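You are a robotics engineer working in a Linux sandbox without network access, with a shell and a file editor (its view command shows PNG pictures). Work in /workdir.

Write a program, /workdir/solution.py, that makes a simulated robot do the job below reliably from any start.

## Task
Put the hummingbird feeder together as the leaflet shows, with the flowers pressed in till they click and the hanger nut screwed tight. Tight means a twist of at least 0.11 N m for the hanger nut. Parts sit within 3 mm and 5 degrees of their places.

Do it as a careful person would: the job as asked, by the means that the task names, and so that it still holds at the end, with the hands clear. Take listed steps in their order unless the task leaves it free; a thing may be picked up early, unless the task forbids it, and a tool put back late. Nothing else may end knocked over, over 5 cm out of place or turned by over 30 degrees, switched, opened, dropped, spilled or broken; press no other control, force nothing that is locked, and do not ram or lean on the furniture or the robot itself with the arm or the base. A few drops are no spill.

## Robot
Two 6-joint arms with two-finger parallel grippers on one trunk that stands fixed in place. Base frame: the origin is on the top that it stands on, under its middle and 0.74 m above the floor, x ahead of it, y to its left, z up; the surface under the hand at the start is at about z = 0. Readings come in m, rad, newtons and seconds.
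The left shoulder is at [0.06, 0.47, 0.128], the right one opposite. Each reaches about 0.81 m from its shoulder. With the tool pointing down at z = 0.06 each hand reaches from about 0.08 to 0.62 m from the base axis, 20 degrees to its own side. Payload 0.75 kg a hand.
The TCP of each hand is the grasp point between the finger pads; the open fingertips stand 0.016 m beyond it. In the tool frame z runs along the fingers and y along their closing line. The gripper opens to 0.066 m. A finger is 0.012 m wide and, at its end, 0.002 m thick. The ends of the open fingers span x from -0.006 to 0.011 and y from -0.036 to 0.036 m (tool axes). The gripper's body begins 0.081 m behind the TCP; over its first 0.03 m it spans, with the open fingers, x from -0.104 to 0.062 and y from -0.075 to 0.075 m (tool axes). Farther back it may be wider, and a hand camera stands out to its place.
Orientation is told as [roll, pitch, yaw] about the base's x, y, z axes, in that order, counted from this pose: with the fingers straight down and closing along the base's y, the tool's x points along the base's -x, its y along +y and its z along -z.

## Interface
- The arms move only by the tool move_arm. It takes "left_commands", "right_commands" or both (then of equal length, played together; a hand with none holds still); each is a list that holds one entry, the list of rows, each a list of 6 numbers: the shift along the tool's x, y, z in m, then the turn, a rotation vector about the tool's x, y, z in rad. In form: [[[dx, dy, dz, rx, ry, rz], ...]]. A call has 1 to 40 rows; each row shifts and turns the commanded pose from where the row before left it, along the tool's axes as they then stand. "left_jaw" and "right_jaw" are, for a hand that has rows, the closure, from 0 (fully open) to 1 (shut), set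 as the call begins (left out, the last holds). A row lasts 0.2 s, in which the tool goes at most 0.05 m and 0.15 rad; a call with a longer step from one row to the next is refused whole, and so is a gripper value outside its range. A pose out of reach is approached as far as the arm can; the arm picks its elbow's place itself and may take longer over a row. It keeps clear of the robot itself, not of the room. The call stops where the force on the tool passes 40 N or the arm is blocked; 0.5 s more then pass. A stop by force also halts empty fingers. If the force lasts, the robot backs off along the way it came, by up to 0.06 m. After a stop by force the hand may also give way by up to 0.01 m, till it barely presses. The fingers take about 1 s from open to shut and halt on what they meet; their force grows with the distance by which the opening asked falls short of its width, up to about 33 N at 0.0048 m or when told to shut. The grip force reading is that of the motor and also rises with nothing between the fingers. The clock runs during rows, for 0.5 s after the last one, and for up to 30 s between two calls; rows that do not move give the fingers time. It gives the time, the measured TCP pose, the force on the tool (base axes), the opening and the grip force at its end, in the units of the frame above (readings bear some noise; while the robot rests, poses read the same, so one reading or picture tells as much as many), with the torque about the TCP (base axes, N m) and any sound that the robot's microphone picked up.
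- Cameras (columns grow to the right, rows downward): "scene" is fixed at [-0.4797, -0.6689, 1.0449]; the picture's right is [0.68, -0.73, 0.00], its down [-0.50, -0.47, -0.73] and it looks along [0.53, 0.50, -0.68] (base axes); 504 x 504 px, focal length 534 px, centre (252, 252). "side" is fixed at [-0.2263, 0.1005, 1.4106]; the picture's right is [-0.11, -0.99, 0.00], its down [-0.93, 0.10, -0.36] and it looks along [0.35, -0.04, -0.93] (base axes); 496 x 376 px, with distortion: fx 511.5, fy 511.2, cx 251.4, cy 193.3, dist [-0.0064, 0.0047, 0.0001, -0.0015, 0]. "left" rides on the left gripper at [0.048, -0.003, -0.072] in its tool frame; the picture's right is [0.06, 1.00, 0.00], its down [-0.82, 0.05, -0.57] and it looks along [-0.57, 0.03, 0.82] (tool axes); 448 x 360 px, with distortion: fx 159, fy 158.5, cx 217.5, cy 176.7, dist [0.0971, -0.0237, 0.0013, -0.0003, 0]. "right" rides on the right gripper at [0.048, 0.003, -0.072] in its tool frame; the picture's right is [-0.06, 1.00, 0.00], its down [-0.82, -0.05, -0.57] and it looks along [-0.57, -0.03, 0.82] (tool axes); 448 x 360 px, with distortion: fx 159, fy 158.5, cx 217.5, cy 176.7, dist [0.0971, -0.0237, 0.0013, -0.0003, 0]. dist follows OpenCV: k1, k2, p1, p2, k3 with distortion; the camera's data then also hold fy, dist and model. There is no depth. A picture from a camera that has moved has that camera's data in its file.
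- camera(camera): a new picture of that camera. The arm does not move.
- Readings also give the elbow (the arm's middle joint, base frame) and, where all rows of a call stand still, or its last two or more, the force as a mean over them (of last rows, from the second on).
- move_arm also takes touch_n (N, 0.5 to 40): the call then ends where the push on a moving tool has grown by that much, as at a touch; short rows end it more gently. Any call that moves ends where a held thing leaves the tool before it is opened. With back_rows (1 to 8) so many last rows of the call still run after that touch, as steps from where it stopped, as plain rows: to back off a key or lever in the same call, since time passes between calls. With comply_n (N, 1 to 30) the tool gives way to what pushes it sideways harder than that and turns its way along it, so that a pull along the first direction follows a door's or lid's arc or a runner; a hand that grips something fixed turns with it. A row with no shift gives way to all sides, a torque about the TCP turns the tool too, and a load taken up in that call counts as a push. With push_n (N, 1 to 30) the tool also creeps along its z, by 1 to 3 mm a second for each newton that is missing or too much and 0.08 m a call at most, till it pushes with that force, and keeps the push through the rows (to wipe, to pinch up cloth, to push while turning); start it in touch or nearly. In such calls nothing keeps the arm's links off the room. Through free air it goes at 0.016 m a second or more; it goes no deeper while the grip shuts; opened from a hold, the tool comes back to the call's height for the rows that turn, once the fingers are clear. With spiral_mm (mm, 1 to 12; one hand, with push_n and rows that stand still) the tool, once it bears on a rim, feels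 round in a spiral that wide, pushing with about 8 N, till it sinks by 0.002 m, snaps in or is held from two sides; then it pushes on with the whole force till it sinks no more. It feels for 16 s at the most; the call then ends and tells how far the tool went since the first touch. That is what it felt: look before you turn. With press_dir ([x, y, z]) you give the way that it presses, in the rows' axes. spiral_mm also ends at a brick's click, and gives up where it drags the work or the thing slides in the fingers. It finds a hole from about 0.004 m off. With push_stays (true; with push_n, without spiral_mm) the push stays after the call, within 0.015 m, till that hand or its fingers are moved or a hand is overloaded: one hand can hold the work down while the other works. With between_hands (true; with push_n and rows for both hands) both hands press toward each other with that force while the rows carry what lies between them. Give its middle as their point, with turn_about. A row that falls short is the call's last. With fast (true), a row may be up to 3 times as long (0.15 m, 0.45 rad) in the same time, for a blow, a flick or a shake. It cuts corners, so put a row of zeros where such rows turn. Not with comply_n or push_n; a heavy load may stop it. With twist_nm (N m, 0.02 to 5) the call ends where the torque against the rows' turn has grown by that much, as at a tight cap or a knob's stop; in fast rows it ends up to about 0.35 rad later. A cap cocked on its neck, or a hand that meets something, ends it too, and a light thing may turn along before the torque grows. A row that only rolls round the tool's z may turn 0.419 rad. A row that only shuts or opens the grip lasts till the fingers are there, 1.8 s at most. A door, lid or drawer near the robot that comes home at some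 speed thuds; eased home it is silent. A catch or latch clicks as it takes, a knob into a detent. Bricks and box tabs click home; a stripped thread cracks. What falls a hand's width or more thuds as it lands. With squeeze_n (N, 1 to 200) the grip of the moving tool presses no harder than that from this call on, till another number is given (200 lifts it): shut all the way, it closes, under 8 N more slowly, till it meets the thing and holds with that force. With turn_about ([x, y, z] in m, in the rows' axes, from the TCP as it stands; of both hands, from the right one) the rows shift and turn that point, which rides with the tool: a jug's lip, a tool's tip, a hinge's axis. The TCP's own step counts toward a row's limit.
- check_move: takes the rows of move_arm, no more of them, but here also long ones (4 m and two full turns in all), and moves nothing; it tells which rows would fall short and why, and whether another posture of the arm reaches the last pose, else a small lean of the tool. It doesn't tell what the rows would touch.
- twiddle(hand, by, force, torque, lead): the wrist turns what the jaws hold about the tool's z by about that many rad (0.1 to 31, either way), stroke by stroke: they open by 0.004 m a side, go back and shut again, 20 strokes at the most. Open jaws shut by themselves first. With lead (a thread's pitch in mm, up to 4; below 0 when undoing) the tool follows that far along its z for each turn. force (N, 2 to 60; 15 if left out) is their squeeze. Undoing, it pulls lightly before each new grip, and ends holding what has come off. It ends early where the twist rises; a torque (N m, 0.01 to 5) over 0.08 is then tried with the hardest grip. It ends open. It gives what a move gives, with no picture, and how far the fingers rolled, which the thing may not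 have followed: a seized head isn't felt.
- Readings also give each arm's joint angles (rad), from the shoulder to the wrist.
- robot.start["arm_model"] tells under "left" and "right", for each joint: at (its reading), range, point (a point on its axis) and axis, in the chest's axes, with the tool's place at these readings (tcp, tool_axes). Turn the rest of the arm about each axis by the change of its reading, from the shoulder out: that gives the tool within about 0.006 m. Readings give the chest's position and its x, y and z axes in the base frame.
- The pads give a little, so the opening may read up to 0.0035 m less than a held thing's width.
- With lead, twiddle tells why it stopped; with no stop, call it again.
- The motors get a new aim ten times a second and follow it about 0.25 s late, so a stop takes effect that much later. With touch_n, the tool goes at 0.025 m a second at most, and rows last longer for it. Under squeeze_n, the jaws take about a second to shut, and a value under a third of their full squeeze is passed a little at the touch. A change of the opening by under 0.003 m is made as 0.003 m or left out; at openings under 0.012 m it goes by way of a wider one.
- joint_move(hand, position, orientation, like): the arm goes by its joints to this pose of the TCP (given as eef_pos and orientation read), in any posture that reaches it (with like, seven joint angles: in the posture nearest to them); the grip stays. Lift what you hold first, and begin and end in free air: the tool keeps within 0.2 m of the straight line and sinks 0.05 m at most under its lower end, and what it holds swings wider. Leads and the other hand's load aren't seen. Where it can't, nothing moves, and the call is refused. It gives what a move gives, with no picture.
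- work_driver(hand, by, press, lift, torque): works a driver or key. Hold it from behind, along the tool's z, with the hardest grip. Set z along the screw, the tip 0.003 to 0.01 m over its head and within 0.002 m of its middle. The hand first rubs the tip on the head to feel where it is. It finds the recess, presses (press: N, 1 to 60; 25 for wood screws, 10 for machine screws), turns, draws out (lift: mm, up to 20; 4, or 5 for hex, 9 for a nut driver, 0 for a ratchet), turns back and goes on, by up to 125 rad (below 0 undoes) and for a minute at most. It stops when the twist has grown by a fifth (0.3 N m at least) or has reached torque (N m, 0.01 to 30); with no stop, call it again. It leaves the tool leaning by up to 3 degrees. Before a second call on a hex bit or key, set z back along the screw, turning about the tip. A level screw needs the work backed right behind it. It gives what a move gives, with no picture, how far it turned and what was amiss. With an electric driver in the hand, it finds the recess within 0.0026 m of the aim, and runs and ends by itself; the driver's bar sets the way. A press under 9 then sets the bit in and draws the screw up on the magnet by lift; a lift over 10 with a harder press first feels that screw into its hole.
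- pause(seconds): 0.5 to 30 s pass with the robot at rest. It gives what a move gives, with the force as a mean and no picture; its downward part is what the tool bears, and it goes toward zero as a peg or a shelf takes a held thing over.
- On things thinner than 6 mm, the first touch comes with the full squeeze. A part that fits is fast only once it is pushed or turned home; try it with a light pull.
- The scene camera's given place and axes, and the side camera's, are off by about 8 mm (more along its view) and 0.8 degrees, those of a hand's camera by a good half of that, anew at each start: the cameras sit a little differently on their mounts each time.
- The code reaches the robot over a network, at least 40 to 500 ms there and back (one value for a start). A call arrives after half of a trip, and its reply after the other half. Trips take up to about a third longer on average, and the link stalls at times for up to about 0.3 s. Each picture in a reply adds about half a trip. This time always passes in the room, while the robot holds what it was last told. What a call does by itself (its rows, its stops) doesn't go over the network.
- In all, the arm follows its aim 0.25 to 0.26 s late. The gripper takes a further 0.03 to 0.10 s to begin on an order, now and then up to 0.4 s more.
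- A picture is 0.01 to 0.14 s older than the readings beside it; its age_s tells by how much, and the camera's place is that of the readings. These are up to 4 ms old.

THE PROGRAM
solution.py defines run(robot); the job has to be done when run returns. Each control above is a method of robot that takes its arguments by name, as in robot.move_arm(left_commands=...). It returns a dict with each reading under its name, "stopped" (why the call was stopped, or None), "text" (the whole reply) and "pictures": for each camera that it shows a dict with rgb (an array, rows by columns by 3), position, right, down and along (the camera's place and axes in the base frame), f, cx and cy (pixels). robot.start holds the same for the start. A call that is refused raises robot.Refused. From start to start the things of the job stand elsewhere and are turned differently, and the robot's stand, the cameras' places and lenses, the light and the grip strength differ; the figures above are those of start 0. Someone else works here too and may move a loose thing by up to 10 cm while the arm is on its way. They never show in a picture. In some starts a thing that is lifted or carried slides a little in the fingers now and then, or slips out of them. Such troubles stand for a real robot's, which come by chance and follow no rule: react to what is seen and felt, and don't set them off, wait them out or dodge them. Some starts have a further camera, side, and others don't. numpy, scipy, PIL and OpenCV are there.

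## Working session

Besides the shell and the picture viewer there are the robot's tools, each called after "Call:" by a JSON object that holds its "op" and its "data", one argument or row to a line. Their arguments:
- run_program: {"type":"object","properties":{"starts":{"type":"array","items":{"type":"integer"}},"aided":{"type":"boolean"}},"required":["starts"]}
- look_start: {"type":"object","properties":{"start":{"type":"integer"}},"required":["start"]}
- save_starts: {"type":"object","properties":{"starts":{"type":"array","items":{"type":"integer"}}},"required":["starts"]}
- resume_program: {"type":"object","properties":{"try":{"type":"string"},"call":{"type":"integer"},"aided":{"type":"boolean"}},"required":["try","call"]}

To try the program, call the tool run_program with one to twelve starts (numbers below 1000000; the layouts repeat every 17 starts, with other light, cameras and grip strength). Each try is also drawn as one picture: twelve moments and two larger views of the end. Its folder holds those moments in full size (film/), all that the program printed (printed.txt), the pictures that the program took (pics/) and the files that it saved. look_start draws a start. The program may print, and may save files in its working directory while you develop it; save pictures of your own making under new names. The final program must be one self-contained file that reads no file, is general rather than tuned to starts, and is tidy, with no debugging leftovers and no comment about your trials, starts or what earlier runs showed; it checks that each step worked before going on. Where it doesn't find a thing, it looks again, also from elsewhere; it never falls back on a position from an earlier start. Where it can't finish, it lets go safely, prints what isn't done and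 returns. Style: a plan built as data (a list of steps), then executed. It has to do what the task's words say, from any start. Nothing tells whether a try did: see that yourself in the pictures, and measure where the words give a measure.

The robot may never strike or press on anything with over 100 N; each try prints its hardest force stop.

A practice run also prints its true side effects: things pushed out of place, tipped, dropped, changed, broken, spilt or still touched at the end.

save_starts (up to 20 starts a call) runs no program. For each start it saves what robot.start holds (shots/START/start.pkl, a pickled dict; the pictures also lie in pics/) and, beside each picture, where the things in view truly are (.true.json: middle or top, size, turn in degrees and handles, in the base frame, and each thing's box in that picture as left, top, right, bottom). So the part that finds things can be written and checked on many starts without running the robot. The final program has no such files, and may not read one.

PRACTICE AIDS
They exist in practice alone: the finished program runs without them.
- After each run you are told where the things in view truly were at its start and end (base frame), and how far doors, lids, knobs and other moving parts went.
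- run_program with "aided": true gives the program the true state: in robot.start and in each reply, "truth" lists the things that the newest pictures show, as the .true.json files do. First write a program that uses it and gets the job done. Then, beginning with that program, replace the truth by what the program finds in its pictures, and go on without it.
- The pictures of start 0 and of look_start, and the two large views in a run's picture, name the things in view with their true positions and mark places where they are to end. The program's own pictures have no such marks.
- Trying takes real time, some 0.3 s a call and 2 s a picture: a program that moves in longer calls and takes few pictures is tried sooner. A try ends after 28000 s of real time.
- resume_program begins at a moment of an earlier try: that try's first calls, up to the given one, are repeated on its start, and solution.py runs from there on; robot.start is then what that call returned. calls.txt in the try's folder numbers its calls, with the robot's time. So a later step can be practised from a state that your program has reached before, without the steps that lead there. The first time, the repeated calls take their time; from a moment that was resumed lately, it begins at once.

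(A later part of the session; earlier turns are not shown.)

Call:
{"op": "run_program", "data": {
  "starts": [49,50,51,52,53,54,55,56,57,58,59,60],
  "aided": true
}}

```text
start 49: the program ran to its end; ended at 1317 s after 1030 calls; force stops 0; side effects: none; picture: runs/032_start49/film.png
truly, at the start (base frame, m): feeder basin middle [0.34, 0.127, 0.097], turned -98.0 degrees; feeder cover middle [0.372, 0.387, 0.014], turned -44.0 degrees; nectar tube middle [0.224, 0.394, 0.043], turned 136.0 degrees; tube stopper middle [0.116, 0.258, 0.009], turned 10.0 degrees; rain shade middle [0.582, -0.097, 0.021], turned 82.0 degrees; ant moat middle [0.43, -0.242, 0.011], turned 21.0 degrees; feeding flower middle [0.185, 0.149, 0.013], turned -66.0 degrees; feeding flower middle [0.167, -0.121, 0.013], turned -60.0 degrees; feeding flower middle [0.508, 0.023, 0.013], turned 10.0 degrees; feeding flower middle [0.314, -0.203, 0.013], turned -151.0 degrees; feeding flower middle [0.338, -0.143, 0.013], turned -158.0 degrees; hanger nut middle [0.101, -0.157, 0.014], turned 104.0 degrees; flower rack middle [0.26, -0.085, 0.011], turned -90.0 degrees; leaflet middle [0.613, 0.328, 0.133], turned -89.0 degrees
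truly, at the end (base frame, m): feeder basin middle [0.409, 0.111, 0.097], turned 123.0 degrees; feeder cover middle [0.408, 0.111, 0.032], turned 122.0 degrees; nectar tube middle [0.408, 0.11, 0.073], turned -61.0 degrees; tube stopper middle [0.409, 0.11, 0.117], turned -135.0 degrees; rain shade middle [0.409, 0.11, 0.139], turned -114.0 degrees; ant moat middle [0.409, 0.111, 0.171], turned 132.0 degrees; feeding flower middle [0.42, 0.064, 0.033], turned -162.0 degrees; feeding flower middle [0.368, 0.085, 0.033], turned 79.0 degrees; feeding flower middle [0.426, 0.155, 0.033], turned -173.0 degrees; feeding flower middle [0.456, 0.107, 0.033], turned -126.0 degrees; feeding flower middle [0.372, 0.142, 0.033], turned -62.0 degrees; hanger nut middle [0.409, 0.11, 0.2], turned -126.0 degrees
#861 Setback: the left wrist was stopped
#924 Setback: the left wrist was stopped
#950 Setback: the left wrist was stopped
#975 Setback: the left wrist was stopped
#1003 Setback: the left wrist was stopped
#1026 Setback: the left wrist was stopped
Not done: screw the hanger nut tight

start 50: the program ran to its end; ended at 1323 s after 916 calls; force stops 0; side effects: none; picture: runs/032_start50/film.png
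truly, at the start (base frame, m): feeder basin middle [0.41, 0.121, 0.097], turned -94.0 degrees; feeder cover middle [0.241, 0.33, 0.014], turned 26.0 degrees; nectar tube middle [0.418, 0.279, 0.043], turned -121.0 degrees; tube stopper middle [0.442, 0.459, 0.009], turned -69.0 degrees; rain shade middle [0.5, -0.111, 0.021], turned 97.0 degrees; ant moat middle [0.14, -0.344, 0.011], turned -89.0 degrees; feeding flower middle [0.165, 0.159, 0.013], turned 173.0 degrees; feeding flower middle [0.265, 0.148, 0.013], turned -67.0 degrees; feeding flower middle [0.459, -0.265, 0.013], turned -125.0 degrees; feeding flower middle [0.277, -0.33, 0.013], turned 52.0 degrees; feeding flower middle [0.189, -0.061, 0.013], turned -173.0 degrees; hanger nut middle [0.39, -0.301, 0.014], turned -33.0 degrees; flower rack middle [0.26, -0.085, 0.011], turned -90.0 degrees; leaflet middle [0.629, 0.3, 0.133], turned -92.0 degrees
truly, at the end (base frame, m): feeder basin middle [0.413, 0.144, 0.097], turned 166.0 degrees; feeder cover middle [0.412, 0.143, 0.032], turned 93.0 degrees; nectar tube middle [0.412, 0.143, 0.073], turned -175.0 degrees; tube stopper middle [0.413, 0.143, 0.117], turned 172.0 degrees; rain shade middle [0.413, 0.143, 0.139], turned 62.0 degrees; ant moat middle [0.413, 0.143, 0.171], turned -173.0 degrees; feeding flower middle [0.453, 0.117, 0.033], turned -141.0 degrees; feeding flower middle [0.395, 0.188, 0.033], turned 173.0 degrees; feeding flower middle [0.364, 0.14, 0.033], turned 160.0 degrees; feeding flower middle [0.4, 0.097, 0.033], turned 15.0 degrees; feeding flower middle [0.45, 0.173, 0.033], turned -177.0 degrees; hanger nut middle [0.413, 0.144, 0.2], turned 117.0 degrees
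#904 Setback: the left hand doesn't open
The feeder is put together.

start 51: the program ran to its end; ended at 1170 s after 862 calls; force stops 0; side effects: none; picture: runs/032_start51/film.png
truly, at the start (base frame, m): feeder basin middle [0.361, 0.019, 0.097], turned -89.0 degrees; feeder cover middle [0.384, 0.259, 0.014], turned -126.0 degrees; nectar tube middle [0.229, 0.282, 0.043], turned -33.0 degrees; tube stopper middle [0.214, 0.419, 0.009], turned 100.0 degrees; rain shade middle [0.513, -0.276, 0.021], turned 132.0 degrees; ant moat middle [0.167, -0.239, 0.011], turned 109.0 degrees; feeding flower middle [0.18, -0.147, 0.013], turned 135.0 degrees; feeding flower middle [0.17, -0.326, 0.013], turned -78.0 degrees; feeding flower middle [0.365, -0.368, 0.013], turned -115.0 degrees; feeding flower middle [0.504, -0.061, 0.013], turned -59.0 degrees; feeding flower middle [0.322, -0.294, 0.013], turned -163.0 degrees; hanger nut middle [0.278, -0.418, 0.014], turned -64.0 degrees; flower rack middle [0.26, -0.185, 0.011], turned -90.0 degrees; leaflet middle [0.628, 0.24, 0.133], turned -93.0 degrees
truly, at the end (base frame, m): feeder basin middle [0.316, 0.069, 0.097], turned 38.0 degrees; feeder cover middle [0.316, 0.068, 0.032], turned -36.0 degrees; nectar tube middle [0.316, 0.068, 0.073], turned -35.0 degrees; tube stopper middle [0.316, 0.069, 0.117], turned -73.0 degrees; rain shade middle [0.316, 0.069, 0.139], turned 160.0 degrees; ant moat middle [0.316, 0.069, 0.171], turned -5.0 degrees; feeding flower middle [0.362, 0.054, 0.033], turned 89.0 degrees; feeding flower middle [0.288, 0.107, 0.033], turned 88.0 degrees; feeding flower middle [0.271, 0.053, 0.033], turned -150.0 degrees; feeding flower middle [0.344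, 0.107, 0.033], turned 104.0 degrees; feeding flower middle [0.317, 0.02, 0.033], turned -31.0 degrees; hanger nut middle [0.315, 0.069, 0.2], turned -95.0 degrees
The feeder is put together.

start 52: the program ran to its end; ended at 1224 s after 837 calls; force stops 0; side effects: none; picture: runs/032_start52/film.png
truly, at the start (base frame, m): feeder basin middle [0.355, -0.141, 0.097], turned -90.0 degrees; feeder cover middle [0.373, 0.092, 0.014], turned -126.0 degrees; nectar tube middle [0.183, 0.058, 0.043], turned -111.0 degrees; tube stopper middle [0.205, 0.238, 0.009], turned -110.0 degrees; rain shade middle [0.524, -0.349, 0.021], turned -91.0 degrees; ant moat middle [0.361, -0.496, 0.011], turned 85.0 degrees; feeding flower middle [0.172, -0.094, 0.013], turned 96.0 degrees; feeding flower middle [0.42, -0.521, 0.013], turned 0.0 degrees; feeding flower middle [0.465, -0.476, 0.013], turned 167.0 degrees; feeding flower middle [0.478, -0.231, 0.013], turned 109.0 degrees; feeding flower middle [0.345, -0.298, 0.013], turned -17.0 degrees; hanger nut middle [0.076, -0.239, 0.014], turned -168.0 degrees; flower rack middle [0.248, -0.341, 0.011], turned -89.0 degrees; leaflet middle [0.657, 0.032, 0.133], turned -91.0 degrees
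truly, at the end (base frame, m): feeder basin middle [0.348, -0.138, 0.097], turned -122.0 degrees; feeder cover middle [0.349, -0.137, 0.032], turned 165.0 degrees; nectar tube middle [0.349, -0.136, 0.073], turned -157.0 degrees; tube stopper middle [0.349, -0.137, 0.117], turned -63.0 degrees; rain shade middle [0.349, -0.137, 0.139], turned -99.0 degrees; ant moat middle [0.349, -0.137, 0.171], turned 105.0 degrees; feeding flower middle [0.337, -0.183, 0.033], turned 38.0 degrees; feeding flower middle [0.301, -0.139, 0.033], turned 123.0 degrees; feeding flower middle [0.39, -0.163, 0.033], turned -103.0 degrees; feeding flower middle [0.332, -0.092, 0.033], turned 51.0 degrees; feeding flower middle [0.387, -0.106, 0.033], turned -1.0 degrees; hanger nut middle [0.349, -0.138, 0.2], turned -96.0 degrees; flower rack middle [0.248, -0.341, 0.011], turned -89.0 degrees
The feeder is put together.

start 53: the program ran to its end; ended at 1396 s after 927 calls; force stops 0; side effects: none; picture: runs/032_start53/film.png
truly, at the start (base frame, m): feeder basin middle [0.287, 0.017, 0.097], turned -161.0 degrees; feeder cover middle [0.219, 0.345, 0.014], turned 105.0 degrees; nectar tube middle [0.16, 0.188, 0.043], turned -91.0 degrees; tube stopper middle [0.401, 0.265, 0.009], turned 75.0 degrees; rain shade middle [0.373, -0.202, 0.021], turned -177.0 degrees; ant moat middle [0.038, -0.301, 0.011], turned 105.0 degrees; feeding flower middle [0.302, -0.409, 0.013], turned -107.0 degrees; feeding flower middle [0.321, -0.49, 0.013], turned -35.0 degrees; feeding flower middle [0.122, -0.247, 0.013], turned -5.0 degrees; feeding flower middle [0.11, -0.328, 0.013], turned 92.0 degrees; feeding flower middle [0.251, -0.498, 0.013], turned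 71.0 degrees; hanger nut middle [0.238, -0.442, 0.014], turned -28.0 degrees; flower rack middle [0.21, -0.235, 0.011], turned -90.0 degrees; leaflet middle [0.595, 0.149, 0.133], turned -87.0 degrees
truly, at the end (base frame, m): feeder basin middle [0.418, 0.108, 0.097], turned -11.0 degrees; feeder cover middle [0.418, 0.108, 0.032], turned -84.0 degrees; nectar tube middle [0.418, 0.108, 0.073], turned -69.0 degrees; tube stopper middle [0.417, 0.108, 0.117], turned 41.0 degrees; rain shade middle [0.417, 0.108, 0.139], turned -133.0 degrees; ant moat middle [0.417, 0.108, 0.171], turned -7.0 degrees; feeding flower middle [0.438, 0.064, 0.033], turned 160.0 degrees; feeding flower middle [0.382, 0.076, 0.033], turned 160.0 degrees; feeding flower middle [0.466, 0.113, 0.033], turned 5.0 degrees; feeding flower middle [0.428, 0.155, 0.033], turned 91.0 degrees; feeding flower middle [0.376, 0.132, 0.033], turned -162.0 degrees; hanger nut middle [0.417, 0.109, 0.2], turned -93.0 degrees; flower rack middle [0.21, -0.235, 0.011], turned -90.0 degrees
#607 Setback: the nut slipped out of the fingers
#905 Setback: the left hand doesn't open
#909 Setback: the left hand doesn't open
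#913 Setback: the left hand doesn't open
#917 Setback: the left hand doesn't open
The feeder is put together.

start 54: the program ran to its end; ended at 1200 s after 849 calls; force stops 0; side effects: none; picture: runs/032_start54/film.png
truly, at the start (base frame, m): feeder basin middle [0.394, -0.065, 0.097], turned -75.0 degrees; feeder cover middle [0.167, 0.26, 0.014], turned -112.0 degrees; nectar tube middle [0.344, 0.299, 0.043], turned -81.0 degrees; tube stopper middle [0.355, 0.139, 0.009], turned 0.0 degrees; rain shade middle [0.53, -0.296, 0.021], turned -103.0 degrees; ant moat middle [0.063, -0.231, 0.011], turned 80.0 degrees; feeding flower middle [0.31, -0.394, 0.013], turned 168.0 degrees; feeding flower middle [0.321, -0.524, 0.013], turned -73.0 degrees; feeding flower middle [0.47, -0.444, 0.013], turned -168.0 degrees; feeding flower middle [0.205, -0.186, 0.013], turned 91.0 degrees; feeding flower middle [0.342, -0.327, 0.013], turned -167.0 degrees; hanger nut middle [0.412, -0.507, 0.014], turned -11.0 degrees; flower rack middle [0.26, -0.285, 0.011], turned -90.0 degrees; leaflet middle [0.651, 0.09, 0.133], turned -87.0 degrees
truly, at the end (base frame, m): feeder basin middle [0.398, -0.15, 0.097], turned -161.0 degrees; feeder cover middle [0.398, -0.149, 0.032], turned -92.0 degrees; nectar tube middle [0.398, -0.149, 0.073], turned -85.0 degrees; tube stopper middle [0.399, -0.149, 0.117], turned 20.0 degrees; rain shade middle [0.399, -0.149, 0.139], turned -71.0 degrees; ant moat middle [0.399, -0.149, 0.171], turned -18.0 degrees; feeding flower middle [0.414, -0.104, 0.033], turned -76.0 degrees; feeding flower middle [0.412, -0.195, 0.033], turned 168.0 degrees; feeding flower middle [0.36, -0.12, 0.033], turned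 -124.0 degrees; feeding flower middle [0.446, -0.151, 0.033], turned 143.0 degrees; feeding flower middle [0.359, -0.176, 0.033], turned 144.0 degrees; hanger nut middle [0.399, -0.149, 0.2], turned -104.0 degrees; flower rack middle [0.26, -0.285, 0.011], turned -90.0 degrees
The feeder is put together.

start 55: the program ran to its end; ended at 1384 s after 1047 calls; force stops 0; side effects: none; picture: runs/032_start55/film.png
truly, at the start (base frame, m): feeder basin middle [0.267, 0.026, 0.097], turned -89.0 degrees; feeder cover middle [0.205, 0.286, 0.014], turned 9.0 degrees; nectar tube middle [0.226, 0.453, 0.043], turned 165.0 degrees; tube stopper middle [0.344, 0.294, 0.009], turned -90.0 degrees; rain shade middle [0.558, -0.24, 0.021], turned -175.0 degrees; ant moat middle [0.435, -0.453, 0.011], turned 94.0 degrees; feeding flower middle [0.111, -0.286, 0.013], turned -57.0 degrees; feeding flower middle [0.136, -0.054, 0.013], turned 146.0 degrees; feeding flower middle [0.257, -0.14, 0.013], turned 54.0 degrees; feeding flower middle [0.196, -0.452, 0.013], turned -114.0 degrees; feeding flower middle [0.397, -0.14, 0.013], turned -94.0 degrees; hanger nut middle [0.303, -0.381, 0.014], turned -46.0 degrees; leaflet middle [0.539, 0.147, 0.133], turned -88.0 degrees; flower rack middle [0.287, -0.223, 0.011], turned -99.0 degrees
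truly, at the end (base frame, m): feeder basin middle [0.326, 0.145, 0.097], turned -67.0 degrees; feeder cover middle [0.325, 0.145, 0.032], turned 77.0 degrees; nectar tube middle [0.324, 0.146, 0.073], turned 17.0 degrees; tube stopper middle [0.325, 0.146, 0.117], turned 102.0 degrees; rain shade middle [0.325, 0.145, 0.139], turned 51.0 degrees; ant moat middle [0.325, 0.145, 0.171], turned 67.0 degrees; feeding flower middle [0.278, 0.156, 0.033], turned 96.0 degrees; feeding flower middle [0.32, 0.193, 0.033], turned 179.0 degrees; feeding flower middle [0.3, 0.104, 0.033], turned 120.0 degrees; feeding flower middle [0.356, 0.109, 0.033], turned 73.0 degrees; hanger nut middle [0.326, 0.145, 0.2], turned 153.0 degrees; flower rack middle [0.287, -0.223, 0.011], turned -99.0 degrees
#841 Setback: the left wrist was stopped
#866 Setback: the left wrist was stopped
#907 Setback: the left hand doesn't open
#911 Setback: the left hand doesn't open
#915 Setback: the left hand doesn't open
#919 Setback: the left hand doesn't open
#968 Setback: the nut wasn't gripped
#999 Setback: the left wrist was stopped
#1044 Setback: the nut wasn't gripped
Not done: screw the hanger nut tight

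start 56: the program ran to its end; ended at 1431 s after 897 calls; force stops 0; side effects: none; picture: runs/032_start56/film.png
truly, at the start (base frame, m): feeder basin middle [0.333, 0.029, 0.097], turned -98.0 degrees; feeder cover middle [0.197, 0.243, 0.014], turned 79.0 degrees; nectar tube middle [0.203, 0.453, 0.043], turned -178.0 degrees; tube stopper middle [0.345, 0.458, 0.009], turned -86.0 degrees; rain shade middle [0.496, -0.204, 0.021], turned 88.0 degrees; ant moat middle [0.343, -0.364, 0.011], turned -7.0 degrees; feeding flower middle [0.171, -0.364, 0.013], turned 55.0 degrees; feeding flower middle [0.183, -0.001, 0.013], turned 47.0 degrees; feeding flower middle [0.203, -0.225, 0.013], turned 35.0 degrees; feeding flower middle [0.193, -0.126, 0.013], turned 19.0 degrees; feeding flower middle [0.312, -0.218, 0.013], turned 41.0 degrees; hanger nut middle [0.247, -0.4, 0.014], turned 144.0 degrees; flower rack middle [0.26, -0.185, 0.011], turned -90.0 degrees; leaflet middle [0.619, 0.239, 0.133], turned -83.0 degrees
truly, at the end (base frame, m): feeder basin middle [0.237, 0.103, 0.097], turned 24.0 degrees; feeder cover middle [0.236, 0.102, 0.032], turned -122.0 degrees; tube stopper middle [0.236, 0.102, 0.117], turned -53.0 degrees; rain shade middle [0.236, 0.102, 0.139], turned 57.0 degrees; ant moat middle [0.235, 0.103, 0.171], turned 142.0 degrees; feeding flower middle [0.218, 0.146, 0.033], turned 157.0 degrees; feeding flower middle [0.188, 0.099, 0.033], turned 171.0 degrees; feeding flower middle [0.224, 0.055, 0.033], turned -67.0 degrees; feeding flower middle [0.277, 0.076, 0.033], turned -92.0 degrees; feeding flower middle [0.273, 0.133, 0.033], turned 88.0 degrees; hanger nut middle [0.236, 0.103,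 0.2], turned -172.0 degrees
#874 Setback: the left hand doesn't open
#878 Setback: the left hand doesn't open
#882 Setback: the left hand doesn't open
#886 Setback: the left hand doesn't open
The feeder is put together.

start 57: the program ran to its end; ended at 1406 s after 837 calls; force stops 0; side effects: none; picture: runs/032_start57/film.png
truly, at the start (base frame, m): feeder basin middle [0.251, -0.03, 0.097], turned -87.0 degrees; feeder cover middle [0.215, 0.181, 0.014], turned -88.0 degrees; nectar tube middle [0.045, 0.14, 0.043], turned 150.0 degrees; tube stopper middle [0.129, 0.339, 0.009], turned -43.0 degrees; rain shade middle [0.439, -0.259, 0.021], turned -99.0 degrees; ant moat middle [0.407, -0.395, 0.011], turned 24.0 degrees; feeding flower middle [0.119, -0.065, 0.013], turned -6.0 degrees; feeding flower middle [0.301, -0.405, 0.013], turned -70.0 degrees; feeding flower middle [0.066, -0.206, 0.013], turned 16.0 degrees; feeding flower middle [0.071, -0.318, 0.013], turned -64.0 degrees; feeding flower middle [0.308, -0.48, 0.013], turned 123.0 degrees; hanger nut middle [0.001, -0.305, 0.014], turned -3.0 degrees; leaflet middle [0.496, 0.145, 0.133], turned -91.0 degrees; flower rack middle [0.16, -0.235, 0.011], turned -90.0 degrees
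truly, at the end (base frame, m): feeder basin middle [0.174, -0.012, 0.097], turned -118.0 degrees; feeder cover middle [0.175, -0.011, 0.032], turned -119.0 degrees; nectar tube middle [0.175, -0.011, 0.073], turned 97.0 degrees; tube stopper middle [0.175, -0.011, 0.117], turned 6.0 degrees; rain shade middle [0.174, -0.011, 0.139], turned -118.0 degrees; ant moat middle [0.175, -0.012, 0.171], turned -35.0 degrees; feeding flower middle [0.21, 0.022, 0.033], turned 2.0 degrees; feeding flower middle [0.155, 0.033, 0.033], turned -65.0 degrees; feeding flower middle [0.166, -0.058, 0.033], turned -63.0 degrees; feeding flower middle [0.127, -0.016, 0.033], turned 41.0 degrees; feeding flower middle [0.217, -0.034, 0.033], turned 44.0 degrees; hanger nut middle [0.174, -0.011, 0.2], turned 68.0 degrees; flower rack middle [0.16, -0.235, 0.011], turned -90.0 degrees
#433 Setback: the moat wasn't gripped
#481 Setback: the right arm has no free way
#816 Setback: the right hand doesn't open
#820 Setback: the right hand doesn't open
#824 Setback: the right hand doesn't open
#828 Setback: the right hand doesn't open
The feeder is put together.

start 58: the program ran to its end; ended at 1262 s after 894 calls; force stops 0; side effects: none; picture: runs/032_start58/film.png
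truly, at the start (base frame, m): feeder basin middle [0.37, 0.02, 0.097], turned -95.0 degrees; feeder cover middle [0.439, 0.382, 0.014], turned -1.0 degrees; nectar tube middle [0.398, 0.229, 0.043], turned -170.0 degrees; tube stopper middle [0.269, 0.39, 0.009], turned -156.0 degrees; rain shade middle [0.457, -0.182, 0.021], turned 89.0 degrees; ant moat middle [0.275, -0.33, 0.011], turned 90.0 degrees; feeding flower middle [0.12, -0.224, 0.013], turned 36.0 degrees; feeding flower middle [0.269, -0.254, 0.013], turned -105.0 degrees; feeding flower middle [0.217, -0.392, 0.013], turned -69.0 degrees; feeding flower middle [0.207, -0.002, 0.013], turned -2.0 degrees; feeding flower middle [0.454, -0.316, 0.013], turned 66.0 degrees; hanger nut middle [0.346, -0.449, 0.014], turned -56.0 degrees; flower rack middle [0.202, -0.173, 0.011], turned -75.0 degrees; leaflet middle [0.644, 0.142, 0.133], turned -88.0 degrees
truly, at the end (base frame, m): feeder basin middle [0.432, 0.119, 0.097], turned -140.0 degrees; feeder cover middle [0.434, 0.12, 0.032], turned -70.0 degrees; nectar tube middle [0.434, 0.12, 0.073], turned -169.0 degrees; tube stopper middle [0.434, 0.119, 0.117], turned -28.0 degrees; rain shade middle [0.433, 0.12, 0.139], turned -98.0 degrees; ant moat middle [0.434, 0.119, 0.171], turned 152.0 degrees; feeding flower middle [0.432, 0.168, 0.033], turned -120.0 degrees; feeding flower middle [0.407, 0.08, 0.033], turned 116.0 degrees; feeding flower middle [0.464, 0.082, 0.033], turned -87.0 degrees; feeding flower middle [0.479, 0.137, 0.033], turned -17.0 degrees; feeding flower middle [0.388, 0.133, 0.033], turned -16.0 degrees; hanger nut middle [0.433, 0.119, 0.2], turned 146.0 degrees
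#872 Setback: the left hand doesn't open
#876 Setback: the left hand doesn't open
#880 Setback: the left hand doesn't open
#884 Setback: the left hand doesn't open
The feeder is put together.

start 59: the program ran to its end; ended at 1668 s after 1070 calls; force stops 0; side effects: none; picture: runs/032_start59/film.png
truly, at the start (base frame, m): feeder basin middle [0.355, 0.059, 0.097], turned -90.0 degrees; feeder cover middle [0.251, 0.307, 0.014], turned -93.0 degrees; nectar tube middle [0.106, 0.314, 0.043], turned 65.0 degrees; tube stopper middle [0.448, 0.207, 0.009], turned -124.0 degrees; rain shade middle [0.512, -0.173, 0.021], turned -118.0 degrees; ant moat middle [0.472, -0.359, 0.011], turned 119.0 degrees; feeding flower middle [0.194, 0.053, 0.013], turned -4.0 degrees; feeding flower middle [0.481, 0.11, 0.013], turned 12.0 degrees; feeding flower middle [0.327, -0.165, 0.013], turned 76.0 degrees; feeding flower middle [0.219, -0.289, 0.013], turned 108.0 degrees; feeding flower middle [0.175, -0.175, 0.013], turned -100.0 degrees; hanger nut middle [0.302, -0.351, 0.014], turned -141.0 degrees; flower rack middle [0.207, -0.122, 0.011], turned -70.0 degrees; leaflet middle [0.64, 0.293, 0.133], turned -89.0 degrees
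truly, at the end (base frame, m): feeder basin middle [0.396, 0.078, 0.097], turned 118.0 degrees; feeder cover middle [0.398, 0.078, 0.032], turned 116.0 degrees; nectar tube middle [0.398, 0.077, 0.073], turned 179.0 degrees; rain shade middle [0.397, 0.077, 0.139], turned -75.0 degrees; ant moat middle [0.397, 0.077, 0.171], turned -82.0 degrees; feeding flower middle [0.42, 0.12, 0.033], turned 16.0 degrees; feeding flower middle [0.404, 0.03, 0.033], turned -156.0 degrees; feeding flower middle [0.364, 0.112, 0.033], turned -69.0 degrees; feeding flower middle [0.354, 0.056, 0.033], turned 2.0 degrees; feeding flower middle [0.445, 0.069, 0.033], turned 50.0 degrees; hanger nut middle [0.396, 0.077, 0.2], turned 75.0 degrees
#860 Setback: the left wrist was stopped
#881 Setback: the left wrist was stopped
#916 Setback: the left wrist was stopped
#1022 Setback: the left wrist was stopped
#1044 Setback: the left wrist was stopped
#1066 Setback: the left wrist was stopped
Not done: screw the hanger nut tight

start 60: the program ran to its end; ended at 1743 s after 1068 calls; force stops 0; side effects: none; picture: runs/032_start60/film.png
truly, at the start (base frame, m): feeder basin middle [0.376, 0.133, 0.097], turned -90.0 degrees; feeder cover middle [0.228, 0.368, 0.014], turned 97.0 degrees; nectar tube middle [0.314, 0.544, 0.043], turned 180.0 degrees; tube stopper middle [0.363, 0.353, 0.009], turned -120.0 degrees; rain shade middle [0.53, -0.181, 0.021], turned -76.0 degrees; ant moat middle [0.507, -0.012, 0.011], turned -151.0 degrees; feeding flower middle [0.161, 0.04, 0.013], turned -85.0 degrees; feeding flower middle [0.261, -0.27, 0.013], turned -178.0 degrees; feeding flower middle [0.434, -0.028, 0.013], turned 174.0 degrees; feeding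 flower middle [0.153, -0.241, 0.013], turned 106.0 degrees; feeding flower middle [0.224, 0.093, 0.013], turned 57.0 degrees; hanger nut middle [0.429, -0.347, 0.014], turned -44.0 degrees; flower rack middle [0.227, -0.123, 0.011], turned -102.0 degrees; leaflet middle [0.656, 0.338, 0.133], turned -89.0 degrees
truly, at the end (base frame, m): feeder basin middle [0.376, 0.148, 0.097], turned -169.0 degrees; feeder cover middle [0.376, 0.148, 0.032], turned 45.0 degrees; nectar tube middle [0.376, 0.147, 0.073], turned -67.0 degrees; tube stopper middle [0.376, 0.148, 0.117], turned 21.0 degrees; rain shade middle [0.376, 0.148, 0.139], turned 145.0 degrees; ant moat middle [0.377, 0.148, 0.171], turned 60.0 degrees; feeding flower middle [0.383, 0.101, 0.033], turned -117.0 degrees; feeding flower middle [0.333, 0.126, 0.033], turned 99.0 degrees; feeding flower middle [0.397, 0.191, 0.033], turned 160.0 degrees; feeding flower middle [0.423, 0.141, 0.033], turned 12.0 degrees; hanger nut middle [0.376, 0.148, 0.2], turned -23.0 degrees
#321 Setback: the flower doesn't go in
#855 Setback: the left wrist was stopped
#874 Setback: the left wrist was stopped
#919 Setback: the left wrist was stopped
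#943 Setback: the left wrist was stopped
#1023 Setback: the left hand doesn't open
#1027 Setback: the left hand doesn't open
#1064 Setback: the left wrist was stopped
Not done: screw the hanger nut tight
```

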